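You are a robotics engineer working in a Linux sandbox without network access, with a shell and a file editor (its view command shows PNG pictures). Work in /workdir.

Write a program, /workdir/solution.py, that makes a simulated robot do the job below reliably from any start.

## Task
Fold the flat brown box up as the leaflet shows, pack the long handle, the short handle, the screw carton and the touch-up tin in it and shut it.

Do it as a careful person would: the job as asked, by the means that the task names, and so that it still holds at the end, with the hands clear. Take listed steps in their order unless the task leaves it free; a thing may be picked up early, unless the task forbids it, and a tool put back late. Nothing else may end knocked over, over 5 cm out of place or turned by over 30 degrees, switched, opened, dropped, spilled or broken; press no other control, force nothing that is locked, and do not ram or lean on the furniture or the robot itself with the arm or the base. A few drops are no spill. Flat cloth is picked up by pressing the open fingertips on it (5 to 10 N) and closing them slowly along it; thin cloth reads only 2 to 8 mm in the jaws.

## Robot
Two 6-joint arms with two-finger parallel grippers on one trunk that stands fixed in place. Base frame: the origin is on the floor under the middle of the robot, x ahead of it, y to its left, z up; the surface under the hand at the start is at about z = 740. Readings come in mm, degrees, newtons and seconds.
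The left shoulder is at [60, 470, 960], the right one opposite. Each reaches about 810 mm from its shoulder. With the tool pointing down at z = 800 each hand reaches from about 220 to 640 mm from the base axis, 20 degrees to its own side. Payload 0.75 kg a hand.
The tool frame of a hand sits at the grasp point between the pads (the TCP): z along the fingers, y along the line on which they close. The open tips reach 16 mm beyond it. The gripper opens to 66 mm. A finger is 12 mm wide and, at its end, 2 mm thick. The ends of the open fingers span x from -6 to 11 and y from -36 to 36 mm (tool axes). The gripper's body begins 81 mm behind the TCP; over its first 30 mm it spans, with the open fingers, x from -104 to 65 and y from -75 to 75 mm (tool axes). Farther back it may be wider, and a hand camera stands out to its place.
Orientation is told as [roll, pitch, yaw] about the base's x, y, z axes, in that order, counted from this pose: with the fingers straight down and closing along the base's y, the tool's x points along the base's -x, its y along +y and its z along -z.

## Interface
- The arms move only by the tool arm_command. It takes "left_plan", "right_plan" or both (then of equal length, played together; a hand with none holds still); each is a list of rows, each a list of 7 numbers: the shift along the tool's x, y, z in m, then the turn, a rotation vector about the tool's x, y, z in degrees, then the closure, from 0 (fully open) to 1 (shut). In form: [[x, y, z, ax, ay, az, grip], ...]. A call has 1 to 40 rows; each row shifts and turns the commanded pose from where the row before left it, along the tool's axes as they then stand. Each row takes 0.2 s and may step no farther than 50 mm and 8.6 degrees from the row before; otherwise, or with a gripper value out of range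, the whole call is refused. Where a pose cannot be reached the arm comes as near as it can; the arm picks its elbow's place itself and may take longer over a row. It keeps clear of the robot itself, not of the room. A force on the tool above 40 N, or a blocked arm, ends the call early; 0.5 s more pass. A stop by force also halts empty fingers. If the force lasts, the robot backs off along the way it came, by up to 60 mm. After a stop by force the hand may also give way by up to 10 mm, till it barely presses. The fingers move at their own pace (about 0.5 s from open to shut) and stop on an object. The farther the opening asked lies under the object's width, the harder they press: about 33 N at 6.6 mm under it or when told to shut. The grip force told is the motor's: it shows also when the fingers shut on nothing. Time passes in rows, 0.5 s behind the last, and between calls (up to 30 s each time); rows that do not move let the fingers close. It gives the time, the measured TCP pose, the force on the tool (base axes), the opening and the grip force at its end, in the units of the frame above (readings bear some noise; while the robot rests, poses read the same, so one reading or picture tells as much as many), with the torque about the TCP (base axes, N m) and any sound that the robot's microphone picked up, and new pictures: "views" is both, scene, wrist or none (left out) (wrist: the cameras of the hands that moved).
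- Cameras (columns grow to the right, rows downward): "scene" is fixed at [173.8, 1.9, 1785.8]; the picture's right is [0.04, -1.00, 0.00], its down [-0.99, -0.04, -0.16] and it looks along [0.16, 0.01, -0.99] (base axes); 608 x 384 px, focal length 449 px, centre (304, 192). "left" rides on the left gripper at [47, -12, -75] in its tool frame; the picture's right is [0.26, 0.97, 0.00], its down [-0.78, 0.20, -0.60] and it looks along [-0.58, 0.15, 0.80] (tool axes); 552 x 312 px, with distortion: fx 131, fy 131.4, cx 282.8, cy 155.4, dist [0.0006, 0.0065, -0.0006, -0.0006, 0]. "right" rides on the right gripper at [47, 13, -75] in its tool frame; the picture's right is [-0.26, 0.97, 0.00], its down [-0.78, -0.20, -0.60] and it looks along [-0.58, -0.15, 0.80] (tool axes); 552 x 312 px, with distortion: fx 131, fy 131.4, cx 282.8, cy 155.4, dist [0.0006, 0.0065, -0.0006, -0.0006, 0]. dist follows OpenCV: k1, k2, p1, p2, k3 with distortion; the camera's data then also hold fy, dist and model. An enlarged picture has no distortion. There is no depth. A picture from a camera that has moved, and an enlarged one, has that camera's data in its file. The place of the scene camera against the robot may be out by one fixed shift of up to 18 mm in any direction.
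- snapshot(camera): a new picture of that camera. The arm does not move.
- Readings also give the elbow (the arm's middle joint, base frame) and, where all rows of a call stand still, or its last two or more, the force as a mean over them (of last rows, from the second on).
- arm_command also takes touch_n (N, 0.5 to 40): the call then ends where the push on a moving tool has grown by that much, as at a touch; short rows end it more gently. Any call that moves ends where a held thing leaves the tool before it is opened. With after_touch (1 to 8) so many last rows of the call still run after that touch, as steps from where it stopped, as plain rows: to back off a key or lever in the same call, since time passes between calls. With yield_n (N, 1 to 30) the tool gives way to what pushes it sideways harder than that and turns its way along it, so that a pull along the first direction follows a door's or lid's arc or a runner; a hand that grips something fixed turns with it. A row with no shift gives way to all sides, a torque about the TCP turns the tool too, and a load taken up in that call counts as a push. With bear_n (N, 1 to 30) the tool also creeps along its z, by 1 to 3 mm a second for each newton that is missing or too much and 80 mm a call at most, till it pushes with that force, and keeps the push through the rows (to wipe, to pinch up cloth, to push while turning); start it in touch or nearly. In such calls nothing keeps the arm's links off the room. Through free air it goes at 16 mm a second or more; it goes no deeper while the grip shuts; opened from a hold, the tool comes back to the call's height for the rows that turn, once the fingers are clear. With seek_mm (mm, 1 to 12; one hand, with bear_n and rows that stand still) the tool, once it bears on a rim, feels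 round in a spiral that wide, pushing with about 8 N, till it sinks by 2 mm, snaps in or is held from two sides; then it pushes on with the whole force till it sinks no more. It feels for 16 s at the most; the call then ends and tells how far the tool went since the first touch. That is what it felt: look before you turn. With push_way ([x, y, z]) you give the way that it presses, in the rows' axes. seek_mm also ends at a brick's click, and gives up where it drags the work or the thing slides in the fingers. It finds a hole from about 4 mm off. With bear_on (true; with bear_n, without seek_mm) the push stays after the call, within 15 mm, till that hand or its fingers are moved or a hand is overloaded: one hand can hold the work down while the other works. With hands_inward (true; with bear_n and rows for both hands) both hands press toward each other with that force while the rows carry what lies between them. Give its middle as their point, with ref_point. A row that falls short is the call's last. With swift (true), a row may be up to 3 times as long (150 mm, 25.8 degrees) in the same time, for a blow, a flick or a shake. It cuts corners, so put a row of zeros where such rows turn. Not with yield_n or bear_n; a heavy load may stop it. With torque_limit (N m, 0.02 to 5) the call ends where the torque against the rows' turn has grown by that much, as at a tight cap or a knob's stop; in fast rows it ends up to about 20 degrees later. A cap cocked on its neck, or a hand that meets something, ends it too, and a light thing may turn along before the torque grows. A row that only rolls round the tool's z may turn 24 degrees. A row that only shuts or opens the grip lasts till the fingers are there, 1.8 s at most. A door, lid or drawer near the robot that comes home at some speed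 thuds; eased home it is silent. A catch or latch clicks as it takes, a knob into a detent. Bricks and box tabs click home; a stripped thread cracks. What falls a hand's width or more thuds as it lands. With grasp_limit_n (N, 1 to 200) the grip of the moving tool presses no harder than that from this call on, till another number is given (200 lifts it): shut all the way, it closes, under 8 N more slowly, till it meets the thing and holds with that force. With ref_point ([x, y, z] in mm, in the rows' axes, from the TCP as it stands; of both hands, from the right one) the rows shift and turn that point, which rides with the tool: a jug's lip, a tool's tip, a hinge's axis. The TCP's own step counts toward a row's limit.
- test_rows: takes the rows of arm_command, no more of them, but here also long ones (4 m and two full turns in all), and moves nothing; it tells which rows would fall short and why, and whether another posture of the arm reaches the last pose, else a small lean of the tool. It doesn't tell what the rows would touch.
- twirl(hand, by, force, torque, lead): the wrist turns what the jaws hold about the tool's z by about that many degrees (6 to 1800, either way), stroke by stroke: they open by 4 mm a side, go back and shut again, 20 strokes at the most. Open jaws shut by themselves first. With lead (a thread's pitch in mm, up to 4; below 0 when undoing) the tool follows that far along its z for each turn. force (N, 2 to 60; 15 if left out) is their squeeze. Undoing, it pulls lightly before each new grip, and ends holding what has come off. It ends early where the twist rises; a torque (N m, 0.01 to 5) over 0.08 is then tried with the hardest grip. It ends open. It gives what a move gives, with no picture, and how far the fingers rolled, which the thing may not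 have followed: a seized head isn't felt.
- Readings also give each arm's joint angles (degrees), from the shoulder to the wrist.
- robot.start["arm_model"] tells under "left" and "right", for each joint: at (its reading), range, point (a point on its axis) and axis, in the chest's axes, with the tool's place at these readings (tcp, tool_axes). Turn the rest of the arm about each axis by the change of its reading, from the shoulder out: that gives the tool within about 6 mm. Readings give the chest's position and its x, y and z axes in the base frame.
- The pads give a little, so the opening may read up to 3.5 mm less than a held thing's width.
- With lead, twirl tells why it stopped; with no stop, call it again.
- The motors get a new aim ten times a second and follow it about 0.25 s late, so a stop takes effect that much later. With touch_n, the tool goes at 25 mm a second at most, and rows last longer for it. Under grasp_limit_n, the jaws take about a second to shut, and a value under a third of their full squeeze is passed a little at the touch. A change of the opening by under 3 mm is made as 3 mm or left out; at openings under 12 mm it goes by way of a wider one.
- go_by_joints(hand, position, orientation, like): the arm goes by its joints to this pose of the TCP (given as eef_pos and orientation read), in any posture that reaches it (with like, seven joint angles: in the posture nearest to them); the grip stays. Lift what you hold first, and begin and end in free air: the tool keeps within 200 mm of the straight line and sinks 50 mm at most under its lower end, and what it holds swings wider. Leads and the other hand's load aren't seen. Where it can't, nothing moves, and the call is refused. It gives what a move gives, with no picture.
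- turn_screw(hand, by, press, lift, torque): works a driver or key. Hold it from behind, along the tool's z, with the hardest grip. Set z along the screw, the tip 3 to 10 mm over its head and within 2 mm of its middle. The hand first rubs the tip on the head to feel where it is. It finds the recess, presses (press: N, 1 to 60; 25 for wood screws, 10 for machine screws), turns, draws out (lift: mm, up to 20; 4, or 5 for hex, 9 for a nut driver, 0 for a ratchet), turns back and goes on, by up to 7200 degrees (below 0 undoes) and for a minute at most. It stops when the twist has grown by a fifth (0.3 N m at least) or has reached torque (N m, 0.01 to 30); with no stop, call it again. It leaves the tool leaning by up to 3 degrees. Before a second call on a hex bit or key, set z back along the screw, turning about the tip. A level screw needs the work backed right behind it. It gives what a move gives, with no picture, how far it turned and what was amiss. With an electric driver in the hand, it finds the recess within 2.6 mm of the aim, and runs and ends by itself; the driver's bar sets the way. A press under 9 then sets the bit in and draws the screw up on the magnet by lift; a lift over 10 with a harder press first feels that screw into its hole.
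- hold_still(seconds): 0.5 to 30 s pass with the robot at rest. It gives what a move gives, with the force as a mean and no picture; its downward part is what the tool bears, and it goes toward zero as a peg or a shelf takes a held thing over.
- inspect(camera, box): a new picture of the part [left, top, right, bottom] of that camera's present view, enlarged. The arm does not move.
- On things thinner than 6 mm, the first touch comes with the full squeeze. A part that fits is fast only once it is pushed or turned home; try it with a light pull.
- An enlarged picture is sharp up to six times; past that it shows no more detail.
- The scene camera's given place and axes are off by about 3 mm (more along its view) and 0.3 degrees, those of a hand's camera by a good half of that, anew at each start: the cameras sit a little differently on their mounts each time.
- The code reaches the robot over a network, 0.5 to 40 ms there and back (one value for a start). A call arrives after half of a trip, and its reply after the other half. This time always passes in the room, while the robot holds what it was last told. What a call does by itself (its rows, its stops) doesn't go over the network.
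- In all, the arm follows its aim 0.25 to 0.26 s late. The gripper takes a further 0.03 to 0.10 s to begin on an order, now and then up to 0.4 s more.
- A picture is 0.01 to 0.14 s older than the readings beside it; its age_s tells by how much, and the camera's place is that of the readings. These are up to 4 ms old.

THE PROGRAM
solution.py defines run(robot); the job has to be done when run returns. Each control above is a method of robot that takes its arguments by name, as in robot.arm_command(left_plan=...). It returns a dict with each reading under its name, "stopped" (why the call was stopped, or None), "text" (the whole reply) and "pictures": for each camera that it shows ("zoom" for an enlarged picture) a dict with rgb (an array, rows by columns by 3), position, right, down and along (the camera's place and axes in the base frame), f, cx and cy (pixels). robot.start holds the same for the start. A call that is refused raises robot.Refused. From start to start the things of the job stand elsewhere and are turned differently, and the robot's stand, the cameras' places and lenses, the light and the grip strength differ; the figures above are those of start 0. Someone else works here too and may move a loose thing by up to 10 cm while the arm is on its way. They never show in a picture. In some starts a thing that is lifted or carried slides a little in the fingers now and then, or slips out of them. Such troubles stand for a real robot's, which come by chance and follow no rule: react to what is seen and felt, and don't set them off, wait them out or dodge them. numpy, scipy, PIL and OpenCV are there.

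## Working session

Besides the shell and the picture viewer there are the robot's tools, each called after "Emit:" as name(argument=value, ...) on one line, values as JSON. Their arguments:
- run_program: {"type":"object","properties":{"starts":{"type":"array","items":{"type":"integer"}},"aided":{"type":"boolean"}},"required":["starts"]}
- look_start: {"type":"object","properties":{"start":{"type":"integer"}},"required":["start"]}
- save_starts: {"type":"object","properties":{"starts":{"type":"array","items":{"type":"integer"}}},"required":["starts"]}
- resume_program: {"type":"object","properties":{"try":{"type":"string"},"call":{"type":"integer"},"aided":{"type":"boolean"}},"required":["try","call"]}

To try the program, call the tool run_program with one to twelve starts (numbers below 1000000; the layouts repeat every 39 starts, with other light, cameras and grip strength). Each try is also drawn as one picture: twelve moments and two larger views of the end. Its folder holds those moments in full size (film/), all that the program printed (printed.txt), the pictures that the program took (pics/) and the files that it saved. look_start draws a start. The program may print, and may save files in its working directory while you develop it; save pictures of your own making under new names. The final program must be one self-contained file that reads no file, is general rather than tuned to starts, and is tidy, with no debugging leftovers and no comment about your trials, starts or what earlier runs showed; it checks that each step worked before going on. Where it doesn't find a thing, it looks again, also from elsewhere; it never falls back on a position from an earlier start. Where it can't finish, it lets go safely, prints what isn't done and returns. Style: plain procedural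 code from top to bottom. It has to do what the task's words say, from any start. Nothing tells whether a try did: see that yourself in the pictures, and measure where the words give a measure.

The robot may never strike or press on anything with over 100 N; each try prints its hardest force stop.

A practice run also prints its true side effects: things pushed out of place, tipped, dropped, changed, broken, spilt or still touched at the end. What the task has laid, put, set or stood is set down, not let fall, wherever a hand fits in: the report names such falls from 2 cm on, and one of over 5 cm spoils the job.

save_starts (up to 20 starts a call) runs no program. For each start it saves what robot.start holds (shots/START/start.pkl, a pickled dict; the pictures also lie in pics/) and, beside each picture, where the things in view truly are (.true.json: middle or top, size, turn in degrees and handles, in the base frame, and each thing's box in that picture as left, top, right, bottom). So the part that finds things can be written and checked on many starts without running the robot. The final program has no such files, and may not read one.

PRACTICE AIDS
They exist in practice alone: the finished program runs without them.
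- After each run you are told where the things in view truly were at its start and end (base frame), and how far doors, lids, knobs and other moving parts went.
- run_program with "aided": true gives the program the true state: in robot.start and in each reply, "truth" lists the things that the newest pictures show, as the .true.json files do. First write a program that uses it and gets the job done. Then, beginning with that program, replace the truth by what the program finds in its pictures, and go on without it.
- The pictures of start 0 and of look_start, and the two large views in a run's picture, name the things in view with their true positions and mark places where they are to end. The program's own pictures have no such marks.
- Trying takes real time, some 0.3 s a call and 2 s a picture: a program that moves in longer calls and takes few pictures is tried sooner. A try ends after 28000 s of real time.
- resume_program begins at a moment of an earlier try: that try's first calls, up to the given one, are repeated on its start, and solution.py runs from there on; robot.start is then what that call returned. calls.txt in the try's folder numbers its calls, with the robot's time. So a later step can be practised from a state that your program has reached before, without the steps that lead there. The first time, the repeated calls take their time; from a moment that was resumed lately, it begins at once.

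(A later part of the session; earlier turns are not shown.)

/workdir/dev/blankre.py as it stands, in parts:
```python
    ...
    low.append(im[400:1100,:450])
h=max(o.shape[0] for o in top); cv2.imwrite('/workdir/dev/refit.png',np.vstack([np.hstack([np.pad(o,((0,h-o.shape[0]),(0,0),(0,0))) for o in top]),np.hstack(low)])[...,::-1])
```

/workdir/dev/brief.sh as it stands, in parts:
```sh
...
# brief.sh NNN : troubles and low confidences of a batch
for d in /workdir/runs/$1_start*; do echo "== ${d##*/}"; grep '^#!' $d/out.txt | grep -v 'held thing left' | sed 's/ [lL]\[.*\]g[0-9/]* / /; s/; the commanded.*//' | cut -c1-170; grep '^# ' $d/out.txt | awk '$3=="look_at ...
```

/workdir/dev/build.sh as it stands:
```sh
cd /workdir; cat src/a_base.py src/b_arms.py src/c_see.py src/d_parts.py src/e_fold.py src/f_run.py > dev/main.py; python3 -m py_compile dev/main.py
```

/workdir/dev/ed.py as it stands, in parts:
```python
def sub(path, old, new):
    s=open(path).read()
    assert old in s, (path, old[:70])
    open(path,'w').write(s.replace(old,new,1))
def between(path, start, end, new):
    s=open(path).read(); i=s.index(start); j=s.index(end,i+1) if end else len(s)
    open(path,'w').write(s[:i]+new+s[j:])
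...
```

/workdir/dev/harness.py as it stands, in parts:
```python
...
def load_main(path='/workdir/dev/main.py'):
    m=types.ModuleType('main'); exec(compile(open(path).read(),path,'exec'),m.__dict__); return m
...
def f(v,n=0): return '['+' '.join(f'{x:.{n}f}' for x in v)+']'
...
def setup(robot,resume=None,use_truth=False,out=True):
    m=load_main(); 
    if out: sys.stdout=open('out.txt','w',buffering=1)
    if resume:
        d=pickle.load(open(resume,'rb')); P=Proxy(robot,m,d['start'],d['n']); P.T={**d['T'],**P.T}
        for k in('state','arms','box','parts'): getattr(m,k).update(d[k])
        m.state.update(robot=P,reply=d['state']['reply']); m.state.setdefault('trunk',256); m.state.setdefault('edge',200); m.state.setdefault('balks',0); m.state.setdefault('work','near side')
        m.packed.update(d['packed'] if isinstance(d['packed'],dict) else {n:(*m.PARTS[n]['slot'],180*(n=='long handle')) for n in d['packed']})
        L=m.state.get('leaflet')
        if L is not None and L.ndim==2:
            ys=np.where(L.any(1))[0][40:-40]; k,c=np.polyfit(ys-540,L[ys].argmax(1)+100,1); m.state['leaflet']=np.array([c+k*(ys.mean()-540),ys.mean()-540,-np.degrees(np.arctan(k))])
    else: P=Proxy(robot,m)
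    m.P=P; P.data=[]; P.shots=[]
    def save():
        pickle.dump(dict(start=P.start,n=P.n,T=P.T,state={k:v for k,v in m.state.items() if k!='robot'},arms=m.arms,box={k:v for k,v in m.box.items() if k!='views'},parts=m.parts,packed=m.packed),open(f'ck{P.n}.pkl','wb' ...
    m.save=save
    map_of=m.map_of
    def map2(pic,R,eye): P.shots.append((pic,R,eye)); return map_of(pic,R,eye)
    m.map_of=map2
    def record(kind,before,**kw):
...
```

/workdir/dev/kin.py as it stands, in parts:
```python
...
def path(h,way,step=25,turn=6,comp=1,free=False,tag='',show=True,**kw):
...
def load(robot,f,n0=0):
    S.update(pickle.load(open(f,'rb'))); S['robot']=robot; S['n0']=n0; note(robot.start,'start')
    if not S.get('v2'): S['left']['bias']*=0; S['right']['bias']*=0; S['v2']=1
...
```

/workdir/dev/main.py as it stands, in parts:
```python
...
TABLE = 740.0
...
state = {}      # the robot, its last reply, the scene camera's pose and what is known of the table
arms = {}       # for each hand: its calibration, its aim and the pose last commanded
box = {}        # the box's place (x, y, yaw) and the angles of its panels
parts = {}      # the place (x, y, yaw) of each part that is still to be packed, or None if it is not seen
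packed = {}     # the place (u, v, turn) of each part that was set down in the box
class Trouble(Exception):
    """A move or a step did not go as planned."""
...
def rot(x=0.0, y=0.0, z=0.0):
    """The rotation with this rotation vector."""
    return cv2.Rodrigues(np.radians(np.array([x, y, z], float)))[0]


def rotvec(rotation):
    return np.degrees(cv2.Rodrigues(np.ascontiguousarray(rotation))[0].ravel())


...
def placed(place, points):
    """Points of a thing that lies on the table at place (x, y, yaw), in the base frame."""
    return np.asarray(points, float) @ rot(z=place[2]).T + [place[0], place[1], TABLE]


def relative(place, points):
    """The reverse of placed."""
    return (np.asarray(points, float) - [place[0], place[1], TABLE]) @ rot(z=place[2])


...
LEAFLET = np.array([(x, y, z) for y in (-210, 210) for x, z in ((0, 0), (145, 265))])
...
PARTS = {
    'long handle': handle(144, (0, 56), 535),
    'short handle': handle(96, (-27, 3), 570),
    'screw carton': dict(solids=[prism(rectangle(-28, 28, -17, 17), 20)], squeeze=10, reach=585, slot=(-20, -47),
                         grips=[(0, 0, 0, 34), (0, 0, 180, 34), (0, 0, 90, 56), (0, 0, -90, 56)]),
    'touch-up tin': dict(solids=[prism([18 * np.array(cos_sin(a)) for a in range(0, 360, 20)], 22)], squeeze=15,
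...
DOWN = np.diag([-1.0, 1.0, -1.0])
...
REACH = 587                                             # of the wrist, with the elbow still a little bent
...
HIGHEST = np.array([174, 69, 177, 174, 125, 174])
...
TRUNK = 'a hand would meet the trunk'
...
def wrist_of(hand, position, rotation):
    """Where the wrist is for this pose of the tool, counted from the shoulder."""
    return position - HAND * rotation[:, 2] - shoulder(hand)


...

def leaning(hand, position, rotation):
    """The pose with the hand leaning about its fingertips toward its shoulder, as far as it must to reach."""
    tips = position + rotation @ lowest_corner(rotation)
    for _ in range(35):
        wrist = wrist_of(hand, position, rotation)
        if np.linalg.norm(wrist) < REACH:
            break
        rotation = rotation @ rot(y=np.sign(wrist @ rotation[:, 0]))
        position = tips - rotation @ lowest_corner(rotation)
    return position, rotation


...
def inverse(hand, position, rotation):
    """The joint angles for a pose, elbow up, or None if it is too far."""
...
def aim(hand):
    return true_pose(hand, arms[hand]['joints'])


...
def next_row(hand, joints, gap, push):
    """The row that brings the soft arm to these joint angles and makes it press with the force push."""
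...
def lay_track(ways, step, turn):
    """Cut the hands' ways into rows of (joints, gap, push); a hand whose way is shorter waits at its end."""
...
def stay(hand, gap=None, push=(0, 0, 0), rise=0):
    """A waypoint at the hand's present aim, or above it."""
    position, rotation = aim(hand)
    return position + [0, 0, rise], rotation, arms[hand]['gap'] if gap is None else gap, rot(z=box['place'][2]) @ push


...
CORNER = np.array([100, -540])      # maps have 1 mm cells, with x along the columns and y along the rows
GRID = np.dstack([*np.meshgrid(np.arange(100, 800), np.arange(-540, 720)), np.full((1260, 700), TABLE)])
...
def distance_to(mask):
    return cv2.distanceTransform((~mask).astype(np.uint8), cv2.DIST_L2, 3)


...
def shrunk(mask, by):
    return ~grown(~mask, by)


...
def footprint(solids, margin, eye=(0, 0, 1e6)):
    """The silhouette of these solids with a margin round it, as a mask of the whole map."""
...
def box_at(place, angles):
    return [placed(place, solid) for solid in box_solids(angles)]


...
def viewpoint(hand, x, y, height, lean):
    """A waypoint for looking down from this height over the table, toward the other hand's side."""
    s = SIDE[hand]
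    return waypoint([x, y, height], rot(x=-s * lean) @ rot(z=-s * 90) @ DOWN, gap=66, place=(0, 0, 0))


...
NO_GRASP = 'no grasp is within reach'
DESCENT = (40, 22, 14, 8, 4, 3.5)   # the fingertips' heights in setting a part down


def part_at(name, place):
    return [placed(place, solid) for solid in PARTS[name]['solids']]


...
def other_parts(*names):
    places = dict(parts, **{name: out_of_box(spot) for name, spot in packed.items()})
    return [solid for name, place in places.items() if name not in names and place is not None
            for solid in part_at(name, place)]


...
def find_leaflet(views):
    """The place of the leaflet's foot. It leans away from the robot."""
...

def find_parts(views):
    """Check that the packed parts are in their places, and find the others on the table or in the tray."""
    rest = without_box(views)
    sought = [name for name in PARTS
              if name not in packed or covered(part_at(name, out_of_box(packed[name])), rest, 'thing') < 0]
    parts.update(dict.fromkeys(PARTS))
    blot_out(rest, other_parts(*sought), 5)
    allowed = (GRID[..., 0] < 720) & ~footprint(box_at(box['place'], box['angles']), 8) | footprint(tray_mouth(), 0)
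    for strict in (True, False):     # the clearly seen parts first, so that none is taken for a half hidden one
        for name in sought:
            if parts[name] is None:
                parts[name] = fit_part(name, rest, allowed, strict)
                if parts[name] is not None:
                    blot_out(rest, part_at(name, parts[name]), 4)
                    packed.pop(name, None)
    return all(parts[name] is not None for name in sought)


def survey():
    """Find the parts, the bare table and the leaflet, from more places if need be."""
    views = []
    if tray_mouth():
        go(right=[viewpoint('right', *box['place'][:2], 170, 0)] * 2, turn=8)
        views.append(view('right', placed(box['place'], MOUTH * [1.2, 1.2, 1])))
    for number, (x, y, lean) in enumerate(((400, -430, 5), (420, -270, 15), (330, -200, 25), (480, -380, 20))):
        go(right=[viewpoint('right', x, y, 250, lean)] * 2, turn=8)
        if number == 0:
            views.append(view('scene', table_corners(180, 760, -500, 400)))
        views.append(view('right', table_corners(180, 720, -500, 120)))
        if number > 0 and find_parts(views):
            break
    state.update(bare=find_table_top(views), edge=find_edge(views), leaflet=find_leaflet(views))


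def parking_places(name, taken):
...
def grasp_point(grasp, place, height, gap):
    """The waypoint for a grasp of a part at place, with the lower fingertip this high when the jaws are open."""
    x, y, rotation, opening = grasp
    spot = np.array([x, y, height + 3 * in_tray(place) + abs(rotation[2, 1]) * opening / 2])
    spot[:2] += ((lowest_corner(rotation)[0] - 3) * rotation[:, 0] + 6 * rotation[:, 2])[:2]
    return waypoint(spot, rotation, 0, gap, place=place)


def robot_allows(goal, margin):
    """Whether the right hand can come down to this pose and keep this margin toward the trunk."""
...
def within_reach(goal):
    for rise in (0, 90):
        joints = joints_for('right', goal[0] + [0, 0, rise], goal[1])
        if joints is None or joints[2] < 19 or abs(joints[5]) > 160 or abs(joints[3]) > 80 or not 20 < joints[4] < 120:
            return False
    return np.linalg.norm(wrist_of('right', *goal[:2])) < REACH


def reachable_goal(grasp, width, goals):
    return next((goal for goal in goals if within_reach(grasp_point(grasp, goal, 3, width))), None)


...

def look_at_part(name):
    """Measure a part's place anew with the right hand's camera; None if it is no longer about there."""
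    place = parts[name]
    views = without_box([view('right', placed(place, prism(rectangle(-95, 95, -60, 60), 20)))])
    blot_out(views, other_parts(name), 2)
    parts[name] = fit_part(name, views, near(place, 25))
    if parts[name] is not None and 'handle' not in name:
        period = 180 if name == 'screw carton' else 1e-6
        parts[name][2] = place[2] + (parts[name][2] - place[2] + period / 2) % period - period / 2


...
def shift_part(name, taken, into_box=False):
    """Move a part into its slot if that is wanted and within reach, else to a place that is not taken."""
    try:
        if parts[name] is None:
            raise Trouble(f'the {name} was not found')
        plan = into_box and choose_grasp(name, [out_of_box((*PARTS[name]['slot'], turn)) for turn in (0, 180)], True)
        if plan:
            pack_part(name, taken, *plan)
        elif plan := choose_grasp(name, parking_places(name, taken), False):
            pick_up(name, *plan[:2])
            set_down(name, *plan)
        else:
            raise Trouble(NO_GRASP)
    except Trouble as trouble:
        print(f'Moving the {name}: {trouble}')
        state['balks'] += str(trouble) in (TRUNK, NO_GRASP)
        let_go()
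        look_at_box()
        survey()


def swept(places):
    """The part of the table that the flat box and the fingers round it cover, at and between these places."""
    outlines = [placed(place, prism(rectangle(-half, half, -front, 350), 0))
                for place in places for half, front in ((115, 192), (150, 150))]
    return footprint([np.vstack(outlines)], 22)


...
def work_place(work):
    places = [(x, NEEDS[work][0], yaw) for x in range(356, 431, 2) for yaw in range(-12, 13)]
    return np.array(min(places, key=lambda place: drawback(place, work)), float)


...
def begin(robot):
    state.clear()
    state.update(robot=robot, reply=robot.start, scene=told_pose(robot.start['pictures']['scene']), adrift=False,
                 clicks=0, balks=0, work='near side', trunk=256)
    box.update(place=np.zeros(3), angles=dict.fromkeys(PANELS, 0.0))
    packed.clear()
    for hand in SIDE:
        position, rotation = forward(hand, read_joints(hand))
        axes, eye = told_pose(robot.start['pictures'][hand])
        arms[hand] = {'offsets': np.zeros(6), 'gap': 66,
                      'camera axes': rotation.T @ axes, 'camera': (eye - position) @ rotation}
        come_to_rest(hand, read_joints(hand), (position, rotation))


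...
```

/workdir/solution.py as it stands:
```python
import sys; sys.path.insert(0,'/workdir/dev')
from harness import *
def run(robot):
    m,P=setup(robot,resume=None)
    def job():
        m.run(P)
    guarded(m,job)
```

```bash
cd /workdir && cat > dev/e15.py <<'E'
from ed import *
sub(A if 'def leaning' in open(A).read() else B,
"""        wrist = wrist_of(hand, position, rotation)
        if np.linalg.norm(wrist) < REACH:
            break
""",
"""        wrist, joints = wrist_of(hand, position, rotation), inverse(hand, position, rotation)
        if np.linalg.norm(wrist) < REACH and (joints is None or joints[1] - arms[hand]['offsets'][1] < HIGHEST[1] - .5):
            break
""")
sub(D,"""DESCENT = (40, 22, 14, 8, 4, 3.5)   # the fingertips' heights in setting a part down
""","""DESCENT = (40, 22, 14, 8, 4, 3.5)   # the fingertips' heights in setting a part down
BODY = np.array([(x, y, -81) for x in (-104, -48, 9, 65) for y in (-75, -25, 25, 75)])  # of the gripper, in tool axes
""")
sub(D,"""def find_parts(views):""",'''def find_headroom():
    """For each cell: how far it is from the tall things at the back of the table; below 0 among them."""
    low = [*box_at(box['place'], box['angles']), placed(state['leaflet'], LEAFLET * [.25, 1, .25])]
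    tall = ~state['bare'] & ~footprint(low, 15) & (GRID[..., 0] > 600)
    return distance_to(tall) - distance_to(~tall)


def find_parts(views):''')
sub(D,'''"""Find the parts, the bare table and the leaflet, from more places if need be."""''','''"""Find the parts, the bare table and what stands on it, from more places if need be."""''')
sub(D,"""leaflet=find_leaflet(views))
""","""leaflet=find_leaflet(views))
    state['headroom'] = find_headroom()
""")
between(D,"def reachable_goal(","def look_at_part(",'''def headroom(goal):
    """How far the gripper's body stays from tall things at this pose."""
    columns, rows = np.clip((goal[0] + BODY @ goal[1].T)[:, :2] - CORNER, 0, [699, 1259]).astype(int).T
    return state['headroom'][rows, columns].min()


def reachable_goal(grasp, width, goals):
    for goal in goals:
        drop = grasp_point(grasp, goal, 3, width)
        if headroom(drop) > 5 and within_reach(drop):
            return goal
    return None


def choose_grasp(name, goals, into_box):
    """The most upright grasp that reaches the part and one of the goals, with room for the fingers and the gripper.

    Into the box a part goes held by its middle and nearly upright; to be moved on the table it may be held askew.
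    Grasps like one that has just failed at this place are shunned.
    """
    place, margin = parts[name], (10, 18, 4)[state['balks'] % 3]
    failed = [rotation for position, rotation in state['failed'] if np.linalg.norm(position[:2] - place[:2]) < 15]
    walls = [solid for solid in box_at(box['place'], box['angles']) if solid[:, 2].max() > TABLE + 20]
    room = np.minimum(distance_to(footprint(other_parts(name), 0)), distance_to(footprint(walls, 0)) - 12)
    postures = [(lean, 0) for lean in range(-15, 16, 5)]
    if not into_box:
        postures = [(lean, tilt) for lean in range(-40, 31, 5) for tilt in (0, -5, 5, -10, 10)]
    options = []
    for x, y, turn, width in PARTS[name]['grips']:
        for opening in (min(66, width + 22), min(66, width + 12)) if abs(x) < 20 or not into_box else ():
            fingers = [(x, y, 0) + rot(z=turn) @ [dx, s * (opening / 2 + 5), 0] for s in (-1, 1) for dx in (-6, 6)]
            columns, rows = (placed(place, fingers)[:, :2] - CORNER).astype(int).T
            cost = abs(x) + (width + 22 - opening) + 6 * max(0, 10 - room[rows, columns].min())
            for lean, tilt in postures:
                grasp = x, y, rot(z=turn) @ rot(y=lean) @ rot(x=tilt) @ DOWN, opening
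                pick = grasp_point(grasp, place, 3, width)
                risk = 1.2 * max(0, np.linalg.norm(wrist_of('right', *pick[:2])) - PARTS[name]['reach'])
                risk += 3 * max(0, 12 - headroom(pick))
                risk += sum(max(0, 25 - np.linalg.norm(rotvec(rotation.T @ pick[1])) / 2) for rotation in failed)
                if room[rows, columns].min() > -4 and not (into_box and risk > 30):
                    options.append((cost + risk + abs(lean) + 2.5 * abs(tilt), width, grasp))
    for _, width, grasp in sorted(options, key=lambda option: option[0]):
        pick = grasp_point(grasp, place, 3, width)
        if within_reach(pick):
            goal = reachable_goal(grasp, width, goals)
            if goal is not None and robot_allows(pick, margin) and robot_allows(grasp_point(grasp, goal, 3, width), 4):
                return grasp, width, goal
    return None


''')
sub(D,"""    try:
        if parts[name] is None:
            raise Trouble(f'the {name} was not found')
""","""    place, plan = parts[name], None
    try:
        if place is None:
            raise Trouble(f'the {name} was not found')
""")
sub(D,"""        state['balks'] += str(trouble) in (TRUNK, NO_GRASP)
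""","""        state['balks'] += str(trouble) in (TRUNK, NO_GRASP)
        if plan:
            state['failed'].append((place, grasp_point(plan[0], place, 0, 0)[1]))
""")
sub(F,"clicks=0, balks=0, work=","clicks=0, balks=0, failed=[], work=")
E
sed -n 1,30p dev/ed.py; PYTHONPATH=dev python3 dev/e15.py && sh dev/build.sh; awk 'length>120' dev/main.py; diff fallback_099.py dev/main.py | head -150
```

```text
def sub(path, old, new):
    s=open(path).read()
    assert old in s, (path, old[:70])
    open(path,'w').write(s.replace(old,new,1))
def between(path, start, end, new):
    s=open(path).read(); i=s.index(start); j=s.index(end,i+1) if end else len(s)
    open(path,'w').write(s[:i]+new+s[j:])
A,B,C,D,E,F=['/workdir/src/'+n+'.py' for n in 'a_base b_arms c_see d_parts e_fold f_run'.split()]
159,160c159,160
<         wrist = wrist_of(hand, position, rotation)
<         if np.linalg.norm(wrist) < REACH:
---
>         wrist, joints = wrist_of(hand, position, rotation), inverse(hand, position, rotation)
>         if np.linalg.norm(wrist) < REACH and (joints is None or joints[1] - arms[hand]['offsets'][1] < HIGHEST[1] - .5):
879a880
> BODY = np.array([(x, y, -81) for x in (-104, -48, 9, 65) for y in (-75, -25, 25, 75)])  # of the gripper, in tool axes
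957a959,965
> def find_headroom():
>     """For each cell: how far it is from the tall things at the back of the table; below 0 among them."""
>     low = [*box_at(box['place'], box['angles']), placed(state['leaflet'], LEAFLET * [.25, 1, .25])]
>     tall = ~state['bare'] & ~footprint(low, 15) & (GRID[..., 0] > 600)
>     return distance_to(tall) - distance_to(~tall)
> 
> 
977c985
<     """Find the parts, the bare table and the leaflet, from more places if need be."""
---
>     """Find the parts, the bare table and what stands on it, from more places if need be."""
989a998
>     state['headroom'] = find_headroom()
1035a1045,1050
> def headroom(goal):
>     """How far the gripper's body stays from tall things at this pose."""
>     columns, rows = np.clip((goal[0] + BODY @ goal[1].T)[:, :2] - CORNER, 0, [699, 1259]).astype(int).T
>     return state['headroom'][rows, columns].min()
> 
> 
1037c1052,1056
<     return next((goal for goal in goals if within_reach(grasp_point(grasp, goal, 3, width))), None)
---
>     for goal in goals:
>         drop = grasp_point(grasp, goal, 3, width)
>         if headroom(drop) > 5 and within_reach(drop):
>             return goal
>     return None
1041c1060
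<     """The most upright grasp that reaches the part and one of the goals, with room for the fingers.
---
>     """The most upright grasp that reaches the part and one of the goals, with room for the fingers and the gripper.
1043a1063
>     Grasps like one that has just failed at this place are shunned.
1045a1066
>     failed = [rotation for position, rotation in state['failed'] if np.linalg.norm(position[:2] - place[:2]) < 15]
1059,1062c1080,1085
<                 span = np.linalg.norm(wrist_of('right', *grasp_point(grasp, place, 3, width)[:2]))
<                 strain = 1.2 * max(0, span - PARTS[name]['reach'])
<                 if room[rows, columns].min() > -4 and not (into_box and strain > 30):
<                     options.append((cost + strain + abs(lean) + 2.5 * abs(tilt), width, grasp))
---
>                 pick = grasp_point(grasp, place, 3, width)
>                 risk = 1.2 * max(0, np.linalg.norm(wrist_of('right', *pick[:2])) - PARTS[name]['reach'])
>                 risk += 3 * max(0, 12 - headroom(pick))
>                 risk += sum(max(0, 25 - np.linalg.norm(rotvec(rotation.T @ pick[1])) / 2) for rotation in failed)
>                 if room[rows, columns].min() > -4 and not (into_box and risk > 30):
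>                     options.append((cost + risk + abs(lean) + 2.5 * abs(tilt), width, grasp))
1146a1170
>     place, plan = parts[name], None
1148c1172
<         if parts[name] is None:
---
>         if place is None:
1160a1185,1186
>         if plan:
>             state['failed'].append((place, grasp_point(plan[0], place, 0, 0)[1]))
1651c1677
<                  clicks=0, balks=0, work='near side', trunk=256)
---
>                  clicks=0, balks=0, failed=[], work='near side', trunk=256)
```

```bash
cd /workdir && cat > dev/e16.py <<'E'
from ed import *
sub(B,
"""    for _ in range(35):
        wrist, joints = wrist_of(hand, position, rotation), inverse(hand, position, rotation)
        if np.linalg.norm(wrist) < REACH and (joints is None or joints[1] - arms[hand]['offsets'][1] < HIGHEST[1] - .5):
            break
""",
"""    shoulder_stop = HIGHEST[1] + arms[hand]['offsets'][1] - .5
    for _ in range(35):
        wrist = wrist_of(hand, position, rotation)
        if np.linalg.norm(wrist) < REACH and inverse(hand, position, rotation)[1] < shoulder_stop:
            break
""")
E
PYTHONPATH=dev python3 dev/e16.py && sh dev/build.sh
sed -i "s/m.state.setdefault('balks',0);/m.state.setdefault('balks',0); m.state.setdefault('failed',[]);/; s/    else: P=Proxy(robot,m)/        if 'bare' in m.state: m.state['headroom']=m.find_headroom()\n    else: P=Proxy(robot,m)/" dev/harness.py
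cat > dev/headmont.py <<'E'
import sys,pickle,glob,re; sys.path.insert(0,'dev')
from harness import *
import cv2
m=load_main(); tiles=[]
for run in sys.argv[1:]:
    log=open(run+'/out.txt').read()
    n=re.findall(r'# (\d+) survey',log)
    for k in (n[0],n[-1]):
        d=pickle.load(open(f'{run}/ck{k}.pkl','rb'))
        for q in('state','arms','box','parts'): getattr(m,q).update(d[q])
        H=m.find_headroom(); img=np.zeros(H.shape+(3,),np.uint8)
        img[m.state['bare']]=(160,110,60); img[H<0]=(60,60,170)
        for name,t in d['T'].items():
            if name in('packed carton','leaflet') or name in m.PARTS:
                c=t['centre']; r=cv2.boxPoints(((c[0]-100,c[1]+540),tuple(t['size'][:2]),t['yaw']))
                cv2.polylines(img,[r.astype(np.int32)],True,(255,255,255),3)
        img=np.ascontiguousarray(img[:900,100:][::-1,::-1].transpose(1,0,2)); img=cv2.resize(img,None,fx=.42,fy=.42,interpolation=cv2.INTER_AREA)
        cv2.putText(img,run[-8:]+' '+k,(4,240),0,.5,(0,255,255),1); tiles.append(img)
while len(tiles)%4: tiles.append(tiles[0]*0)
cv2.imwrite('dev/refit.png',np.vstack([np.hstack(tiles[i:i+4]) for i in range(0,len(tiles),4)]))
E
python3 dev/headmont.py runs/100_start236 runs/100_start239 runs/098_start22[1478] runs/098_start23[012] runs/098_start229
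```

```text
(no output)
```

View /workdir/dev/refit.png

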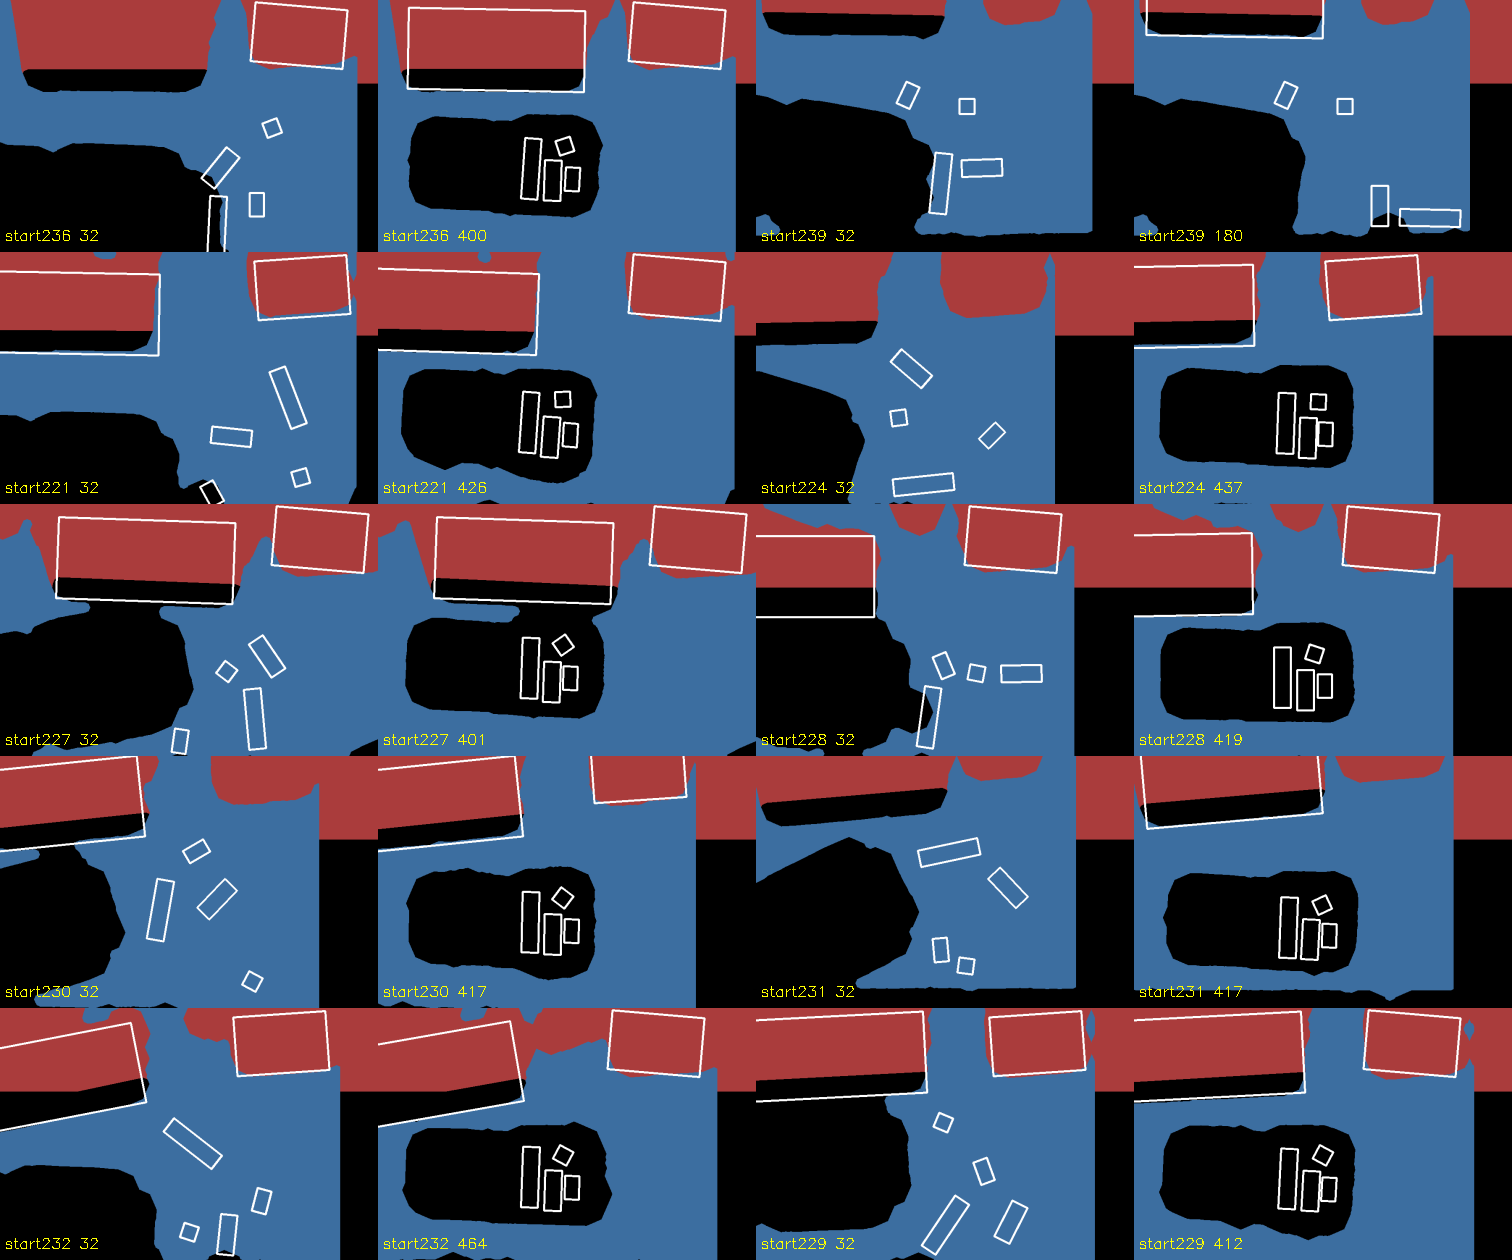

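```bash
cd /workdir && cat > dev/e17.py <<'E'
from ed import *
sub(D,"risk += 3 * max(0, 12 - headroom(pick))","risk += 3 * max(0, 20 - headroom(pick))")
sub(D,"if headroom(drop) > 5 and within_reach(drop):","if headroom(drop) > 10 and within_reach(drop):")
E
PYTHONPATH=dev python3 dev/e17.py && sh dev/build.sh
cat > dev/sweep.py <<'E'
"offline: random part places -> plan and kinematic dry run. args: ck into_box n seed"
import sys,pickle,copy,time; sys.path.insert(0,'dev')
from harness import *
import cv2
m=load_main(); d=pickle.load(open(sys.argv[1],'rb')); into=int(sys.argv[2]); rng=np.random.default_rng(int(sys.argv[4]))
def reset():
    e=copy.deepcopy({k:d[k] for k in('arms','box','parts')})
    for k in e: getattr(m,k).update(e[k])
    m.packed.clear(); m.state['failed']=[]
m.state.update(d['state']); reset(); m.state['headroom']=m.find_headroom()
m.robot_allows=lambda *a:True
poses=[]
def go(left=(),right=(),step=25,turn=6,rubbing=False,**o):
    ways={h:w for h,w in(('left',left),('right',right)) if w}
    for p in m.lay_track(ways,step,turn):
        for h in p: m.next_row(h,*p[h])
        poses.append(m.aim('right'))
m.go=go; m.glance_at_box=lambda:m.box['place']; m.look_at_box=lambda:None; m.let_go=lambda:None; m.survey=lambda:None
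def look(name): m.parts[name]=m.parts[name]+[*rng.uniform(-7,7,2),0]
m.look_at_part=look
pick=m.pick_up; log=[]
def pick2(name,g,w): m.gap_of=lambda h:w; log.append(f'lean{np.degrees(np.arccos(-g[2][2,2])):.0f}'); return pick(name,g,w)
m.pick_up=pick2; m.print=lambda s:log.append('!'+s.split(': ')[-1])
body=np.array([(x,y,z) for x in np.linspace(-104,65,9) for y in np.linspace(-75,75,9) for z in(-81,-111)])
def clear():
    P=np.vstack([p+body@R.T for p,R in poses]); best=99
    for c,yaw,top in(((715,-360),-86,840),((715,-352),-95,940)):
        q=abs(m.relative((*c,yaw),P)[:,:2])-[110,70]; best=min(best,np.maximum(q.max(1),P[:,2]-top).min())
    return best
if into: taken=m.footprint(m.box_at(m.box['place'],m.box['angles']),45)
else:
    places=[m.work_place(w)+[0,80*(w=='tray'),0] for w in m.NEEDS]; taken=m.swept([m.box['place'],places[0]])|m.swept(places)
ok=m.shrunk(m.state['bare'],4); n=0
while n<int(sys.argv[3]):
    reset(); name=rng.choice(list(m.PARTS)); place=np.array([rng.uniform(480,690),rng.uniform(-440,40),rng.uniform(-180,180)*('tin' not in name)])
    F=m.footprint(m.part_at(name,place),0)
    if (F&~ok).any() or (F&m.footprint(m.other_parts(name),12)).any(): continue
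    n+=1; m.parts[name]=place; poses.clear(); log.clear(); go(right=[m.viewpoint('right',420,-270,250,15)])
    for k in range(4):
        m.shift_part(name,taken,bool(into))
        if name in m.packed or not into and not log[-1].startswith('!'): break
        if log[-1].startswith('!'):
            m.parts[name]=place
            try: go(right=[m.stay('right',rise=100),m.viewpoint('right',420,-270,250,15)])
            except m.Trouble as t: print('back',t)
    c=clear(); bad=any(l.startswith('!') for l in log)
    if bad or c<3: print(name[:5],f(place),f'r{np.hypot(place[0]-60,place[1]+470):.0f}',log,f'clear{c:.0f}',flush=True)
print('done',n)
E
(timeout 560 python3 dev/sweep.py runs/100_start236/ck316.pkl 1 70 1 > dev/sw1.txt 2>&1 &  timeout 560 python3 dev/sweep.py runs/100_start239/ck72.pkl 0 70 2 > dev/sw2.txt 2>&1; wait); cat dev/sw1.txt; echo; cut -c1-170 dev/sw2.txt
```

```text
screw [576 -410 51] r520 ['lean27', 'lean0'] clear3
long  [561 -430 -151] r503 ['lean11', 'lean0'] clear3
touch [610 -320 -0] r570 ['lean30', 'lean0'] clear-5
touch [646 -199 -0] r645 ['lean22', 'lean0'] clear-12
touch [584 -353 0] r537 ['lean25', 'lean0'] clear-1
long  [558 -384 9] r505 ['lean15'] clear1
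touch [594 -150 0] r623 ['lean25', 'lean0'] clear-1
touch [612 -273 0] r586 ['lean30', 'lean0'] clear-5
touch [628 -178 -0] r639 ['lean30', 'lean0'] clear-5
touch [653 -223 0] r642 ['lean30', 'lean0'] clear-26
touch [614 -162 0] r634 ['lean30', 'lean0'] clear-5
touch [639 -161 0] r656 ['lean22', 'lean0'] clear-2
touch [610 -430 0] r551 ['lean27', 'lean0'] clear-3
touch [602 -184 -0] r613 ['lean30', 'lean0'] clear-5
done 70

screw [613 24 66] r742 ['!no grasp is within reach', '!no grasp is within reach', '!no grasp is within reach', '!no grasp is within reach'] clear99
screw [658 -131 -34] r688 ['lean35'] clear-16
touch [654 -201 0] r652 ['lean20'] clear-28
short [684 -156 96] r699 ['lean40'] clear-35
touch [677 -80 0] r730 ['!no grasp is within reach', '!no grasp is within reach', '!no grasp is within reach', '!no grasp is within reach'] clear99
screw [625 -174 -165] r638 ['lean20'] clear-0
screw [649 -44 17] r727 ['!no grasp is within reach', '!no grasp is within reach', '!no grasp is within reach', '!no grasp is within reach'] clear99
touch [665 -171 0] r675 ['lean30'] clear-8
short [621 -342 -87] r575 ['lean5'] clear-61
screw [683 13 -92] r789 ['!no grasp is within reach', '!no grasp is within reach', '!no grasp is within reach', '!no grasp is within reach'] clear99
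long  [615 -267 71] r590 ['lean20'] clear-31
touch [635 27 -0] r760 ['!no grasp is within reach', '!no grasp is within reach', '!no grasp is within reach', '!no grasp is within reach'] clear99
screw [534 -237 -74] r529 ['lean0'] clear3
touch [630 -326 -0] r588 ['lean0'] clear-67
short [627 -304 -5] r591 ['lean10'] clear-67
touch [555 -349 -0] r509 ['lean0'] clear-38
short [609 -304 170] r574 ['lean0'] clear-25
screw [681 -358 -125] r631 ['lean30'] clear-70
touch [682 34 -0] r801 ['!no grasp is within reach', '!no grasp is within reach', '!no grasp is within reach', '!no grasp is within reach'] clear99
touch [606 -231 -0] r596 ['lean5'] clear-50
long  [615 -335 158] r572 ['lean16'] clear-29
short [534 -364 -116] r486 ['lean10'] clear-4
short [538 -239 -84] r531 ['lean0'] clear-5
short [541 -285 -115] r515 ['lean0'] clear-1
touch [668 -295 0] r632 ['lean20'] clear-67
long  [629 -274 -3] r602 ['lean20'] clear-6
short [632 -389 -13] r578 ['lean25'] clear-37
screw [618 -179 -68] r630 ['lean15'] clear-4
short [643 -377 113] r590 ['lean20'] clear-66
touch [552 -263 -0] r534 ['lean0'] clear-13
screw [641 -122 125] r678 ['lean30'] clear-0
touch [649 -264 0] r624 ['lean20'] clear-69
screw [544 -265 43] r526 ['lean0'] clear-13
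touch [630 -222 -0] r622 ['lean10'] clear-27
touch [673 -317 -0] r632 ['lean30'] clear-65
long  [649 24 124] r769 ['!no grasp is within reach', '!no grasp is within reach', '!no grasp is within reach', '!no grasp is within reach'] clear99
long  [530 -358 30] r483 ['lean0'] clear-10
touch [661 -322 0] r619 ['lean20'] clear-53
screw [593 39 23] r737 ['!no grasp is within reach', '!no grasp is within reach', '!no grasp is within reach', '!no grasp is within reach'] clear99
long  [534 -309 -9] r501 ['lean0'] clear-1
short [656 -359 91] r607 ['lean5'] clear-69
screw [637 -228 -163] r626 ['lean20'] clear-50
touch [579 -279 0] r553 ['lean0'] clear-42
screw [611 4 5] r727 ['!no grasp is within reach', '!no grasp is within reach', '!no grasp is within reach', '!no grasp is within reach'] clear99
done 70
```

```bash
cd /workdir && python3 - <<'E'
import re,glob,numpy as np
rows=[];first={};moves=[]
for f in sorted(glob.glob('runs/*/out.txt')):
    s=int(f.split('start')[1].split('/')[0]); last={}; moved=set()
    for l in open(f):
        if l.startswith('#!') and ('not where' in l or 'did not close' in l):
            moved|={k for k in('long','short','screw','touch') if k in l}
        if l.startswith('#') and (' survey ' in l or 'look_at_part' in l):
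            for n,x,y,ex,ey in re.findall(r'(long|short|screw|touch) ?\[(-?\d+) (-?\d+)\]err\[(-?\d+) (-?\d+)',l):
                p=np.array([int(x)-int(ex),int(y)-int(ey)])
                if ' survey ' in l:
                    first.setdefault((s%39,n),p)
                    if n in moved and n in last and np.linalg.norm(p-last[n])>15:
                        moves.append((s,n,tuple(last[n]),tuple(p))); 
                    moved.discard(n)
                last[n]=p
r=lambda p:np.hypot(p[0]-60,p[1]+470)
R=sorted(((round(r(p)),k,tuple(p)) for k,p in first.items()),reverse=True); print(len(R),R[:12])
seen=set()
M=[m for m in moves if (m[0],m[1]) not in seen and not seen.add((m[0],m[1]))]
print(len(M))
for s,n,a,b in sorted(M,key=lambda m:-max(r(m[2]),r(m[3])))[:25]: print(s,n,[int(v) for v in a],[int(v) for v in b],round(r(a)),round(r(b)),'d',round(np.hypot(a[0]-b[0],a[1]-b[1])))
E
```

```text
152 [(694, (5, 'screw'), (np.int64(573), np.int64(-2))), (693, (14, 'touch'), (np.int64(609), np.int64(-47))), (685, (8, 'touch'), (np.int64(659), np.int64(-137))), (670, (21, 'screw'), (np.int64(608), np.int64(-85))), (657, (9, 'screw'), (np.int64(546), np.int64(-28))), (656, (23, 'screw'), (np.int64(611), np.int64(-114))), (652, (29, 'short'), (np.int64(522), np.int64(-10))), (642, (8, 'screw'), (np.int64(545), np.int64(-50))), (638, (38, 'screw'), (np.int64(603), np.int64(-135))), (630, (36, 'long'), (np.int64(570), np.int64(-100))), (628, (35, 'screw'), (np.int64(573), np.int64(-108))), (626, (9, 'touch'), (np.int64(628), np.int64(-207)))]
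19
53 touch [609, -47] [552, -119] 693 604 d 92
183 long [557, -128] [614, -176] 603 627 d 75
204 touch [628, -207] [571, -260] 626 552 d 78
107 touch [405, 20] [470, -20] 599 609 d 76
208 screw [414, -130] [418, -36] 491 563 d 94
8 long [366, -108] [430, -146] 474 492 d 74
136 short [395, -222] [468, -219] 417 479 d 73
148 touch [296, -71] [324, -136] 464 426 d 71
26 long [452, -326] [507, -354] 418 462 d 62
61 screw [431, -302] [490, -309] 407 459 d 59
184 screw [258, -82] [256, -167] 436 361 d 85
223 short [451, -295] [384, -298] 428 367 d 67
222 screw [304, -224] [391, -205] 346 424 d 89
149 short [437, -276] [380, -341] 424 345 d 86
55 screw [366, -348] [405, -305] 329 382 d 58
132 short [254, -271] [300, -194] 278 366 d 90
129 short [391, -339] [338, -321] 356 315 d 56
0 touch [293, -296] [352, -282] 291 347 d 61
212 short [360, -302] [298, -280] 344 305 d 66
```

```bash
cd /workdir && ls runs/100_start236/ck3*.pkl; cat dev/sol.sh; sed -n 410,426p runs/099_start236/calls.txt; sh dev/sol.sh "m.state['reply']=robot.start; m.state['adrift']=True; [m.come_to_rest(h,m.read_joints(h),m.forward(h,m.read_joints(h)+m.play_and_sag(m.read_joints(h))[1])) for h in m.SIDE]; m.look_at_box(); m.pack_parts(); m.shut_box()" $(ls runs/100_start236/ck37*.pkl | tail -1); cat solution.py
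```

```text
runs/100_start236/ck302.pkl
runs/100_start236/ck309.pkl
runs/100_start236/ck316.pkl
runs/100_start236/ck32.pkl
runs/100_start236/ck335.pkl
runs/100_start236/ck354.pkl
runs/100_start236/ck374.pkl
runs/100_start236/ck393.pkl
#!/bin/sh
# usage: sol.sh "python statements" [resume-ck]
R=None; [ -n "$2" ] && R="'/workdir/$2'"
sh /workdir/dev/build.sh
cat > /workdir/solution.py <<EOT
import sys; sys.path.insert(0,'/workdir/dev')
from harness import *
def run(robot):
    m,P=setup(robot,resume=$R)
    def job():
        $1
    guarded(m,job)
EOT
410 942.2 s go_by_joints
411 942.9 s go_by_joints
412 943.6 s arm_command
413 943.6 s inspect
414 943.9 s inspect
415 944.2 s inspect
416 949.1 s arm_command
417 949.1 s inspect
418 953.3 s arm_command
419 953.4 s inspect
420 953.6 s inspect
421 955.9 s arm_command
422 955.9 s inspect
423 957.3 s test_rows
424 957.3 s test_rows
425 961.0 s arm_command
426 961.0 s inspect
import sys; sys.path.insert(0,'/workdir/dev')
from harness import *
def run(robot):
    m,P=setup(robot,resume='/workdir/runs/100_start236/ck374.pkl')
    def job():
        m.state['reply']=robot.start; m.state['adrift']=True; [m.come_to_rest(h,m.read_joints(h),m.forward(h,m.read_joints(h)+m.play_and_sag(m.read_joints(h))[1])) for h in m.SIDE]; m.look_at_box(); m.pack_parts(); m.shut_box()
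    guarded(m,job)
```

Emit:
resume_program(try="099_start236", call=416, aided=true)

```text
start 236: the program ran to its end; ended at 1102 s after 69 calls; force stops 1, the hardest at 40 N; side effects: none; picture: runs/101_start236/film.png
truly, at the start (base frame, mm): flat brown box middle [300.0, 78.0, 741.0], turned -3.0 degrees; long handle middle [261.0, -157.0, 748.0], turned -3.0 degrees; flat brown box inside top [300.0, 79.0, 743.0], turned -3.0 degrees; short handle middle [400.0, -165.0, 748.0], turned 141.0 degrees; screw carton middle [312.0, -252.0, 750.0], turned 0.0 degrees; touch-up tin middle [495.0, -288.0, 751.0], turned -70.0 degrees; flat brown box right side middle [425.0, 71.0, 741.0], turned to 0.0 degrees (shut 90.0, open 0.0); flat brown box front wall middle [294.0, -38.0, 741.0], turned to -0.0 degrees (shut 90.0, open 0.0); flat brown box back wall middle [306.0, 193.0, 741.0], turned to -0.0 degrees (shut 90.0, open 0.0); flat brown box right front ear middle [419.0, -46.0, 741.0], turned to 0.0 degrees (shut 90.0, open 0.0); flat brown box right back ear middle [431.0, 186.0, 741.0], turned to 0.0 degrees (shut 90.0, open 0.0); flat brown box wall top middle [292.0, -65.0, 741.0], turned to -0.0 degrees (shut 90.0, open 0.0); flat brown box left side middle [174.0, 84.0, 741.0], turned to 0.0 degrees (shut 90.0, open 0.0); flat brown box inner wall middle [291.0, -92.0, 741.0], turned to -0.0 degrees (shut 90.0, open 0.0); flat brown box left front ear middle [168.0, -33.0, 742.0], turned to -0.0 degrees (shut 90.0, open 0.0); flat brown box left back ear middle [181.0, 200.0, 741.0], turned to 0.0 degrees (shut 90.0, open 0.0)
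truly, at the end (base frame, mm): flat brown box middle [400.0, -61.0, 741.0], turned -4.0 degrees; long handle middle [401.0, -7.0, 751.0], turned 175.0 degrees; flat brown box inside top [400.0, -60.0, 743.0], turned -4.0 degrees; short handle middle [370.0, -57.0, 751.0], turned -5.0 degrees; screw carton middle [372.0, -104.0, 753.0], turned 176.0 degrees; touch-up tin middle [455.0, -90.0, 754.0], turned -80.0 degrees; flat brown box wall top middle [393.0, -150.0, 790.0], turned to 89.0 degrees (shut 90.0, open 0.0); flat brown box front wall middle [393.0, -153.0, 766.0], turned to 89.4 degrees (shut 90.0, open 0.0); flat brown box lid flap middle [394.0, -142.0, 770.0], turned to 87.8 degrees (shut 90.0, open 0.0); flat brown box inner wall middle [394.0, -146.0, 766.0], turned to 90.1 degrees (shut 90.0, open 0.0); flat brown box right front ear middle [466.0, -155.0, 766.0], turned to 89.6 degrees (shut 90.0, open 0.0); flat brown box lid middle [400.0, -55.0, 790.0], turned to 91.9 degrees (shut 90.0, open 0.0); flat brown box right lid wing middle [494.0, -65.0, 771.0], turned to 98.1 degrees (shut 90.0, open 0.0); flat brown box right side middle [501.0, -69.0, 766.0], turned to 89.6 degrees (shut 90.0, open 0.0); flat brown box left lid wing middle [304.0, -51.0, 771.0], turned to 93.0 degrees (shut 90.0, open 0.0); flat brown box left side middle [299.0, -54.0, 766.0], turned to 91.5 degrees (shut 90.0, open 0.0)
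truly, parts that move: flat brown box right side turns from 90 (shut) to 0 (open) degrees: 0 at the start, 0 to 151.6 on the way, 89.6 at the end; flat brown box front wall turns from 90 (shut) to 0 (open) degrees: -0 at the start, -0 to 90.6 on the way, 89.4 at the end; flat brown box back wall turns from 90 (shut) to 0 (open) degrees: -0 at the start, -3.8 to 90.7 on the way, 88 at the end; flat brown box right front ear turns from 90 (shut) to 0 (open) degrees: 0 at the start, -45.4 to 151.8 on the way, 89.6 at the end; flat brown box right back ear turns from 90 (shut) to 0 (open) degrees: 0 at the start, -45.4 to 172 on the way, 94.6 at the end; flat brown box wall top turns from 90 (shut) to 0 (open) degrees: -0 at the start, -0 to 97.4 on the way, 89 at the end; flat brown box left side turns from 90 (shut) to 0 (open) degrees: 0 at the start, 0 to 148.6 on the way, 91.5 at the end; flat brown box inner wall turns from 90 (shut) to 0 (open) degrees: -0 at the start, -0 to 109.8 on the way, 90.1 at the end
```

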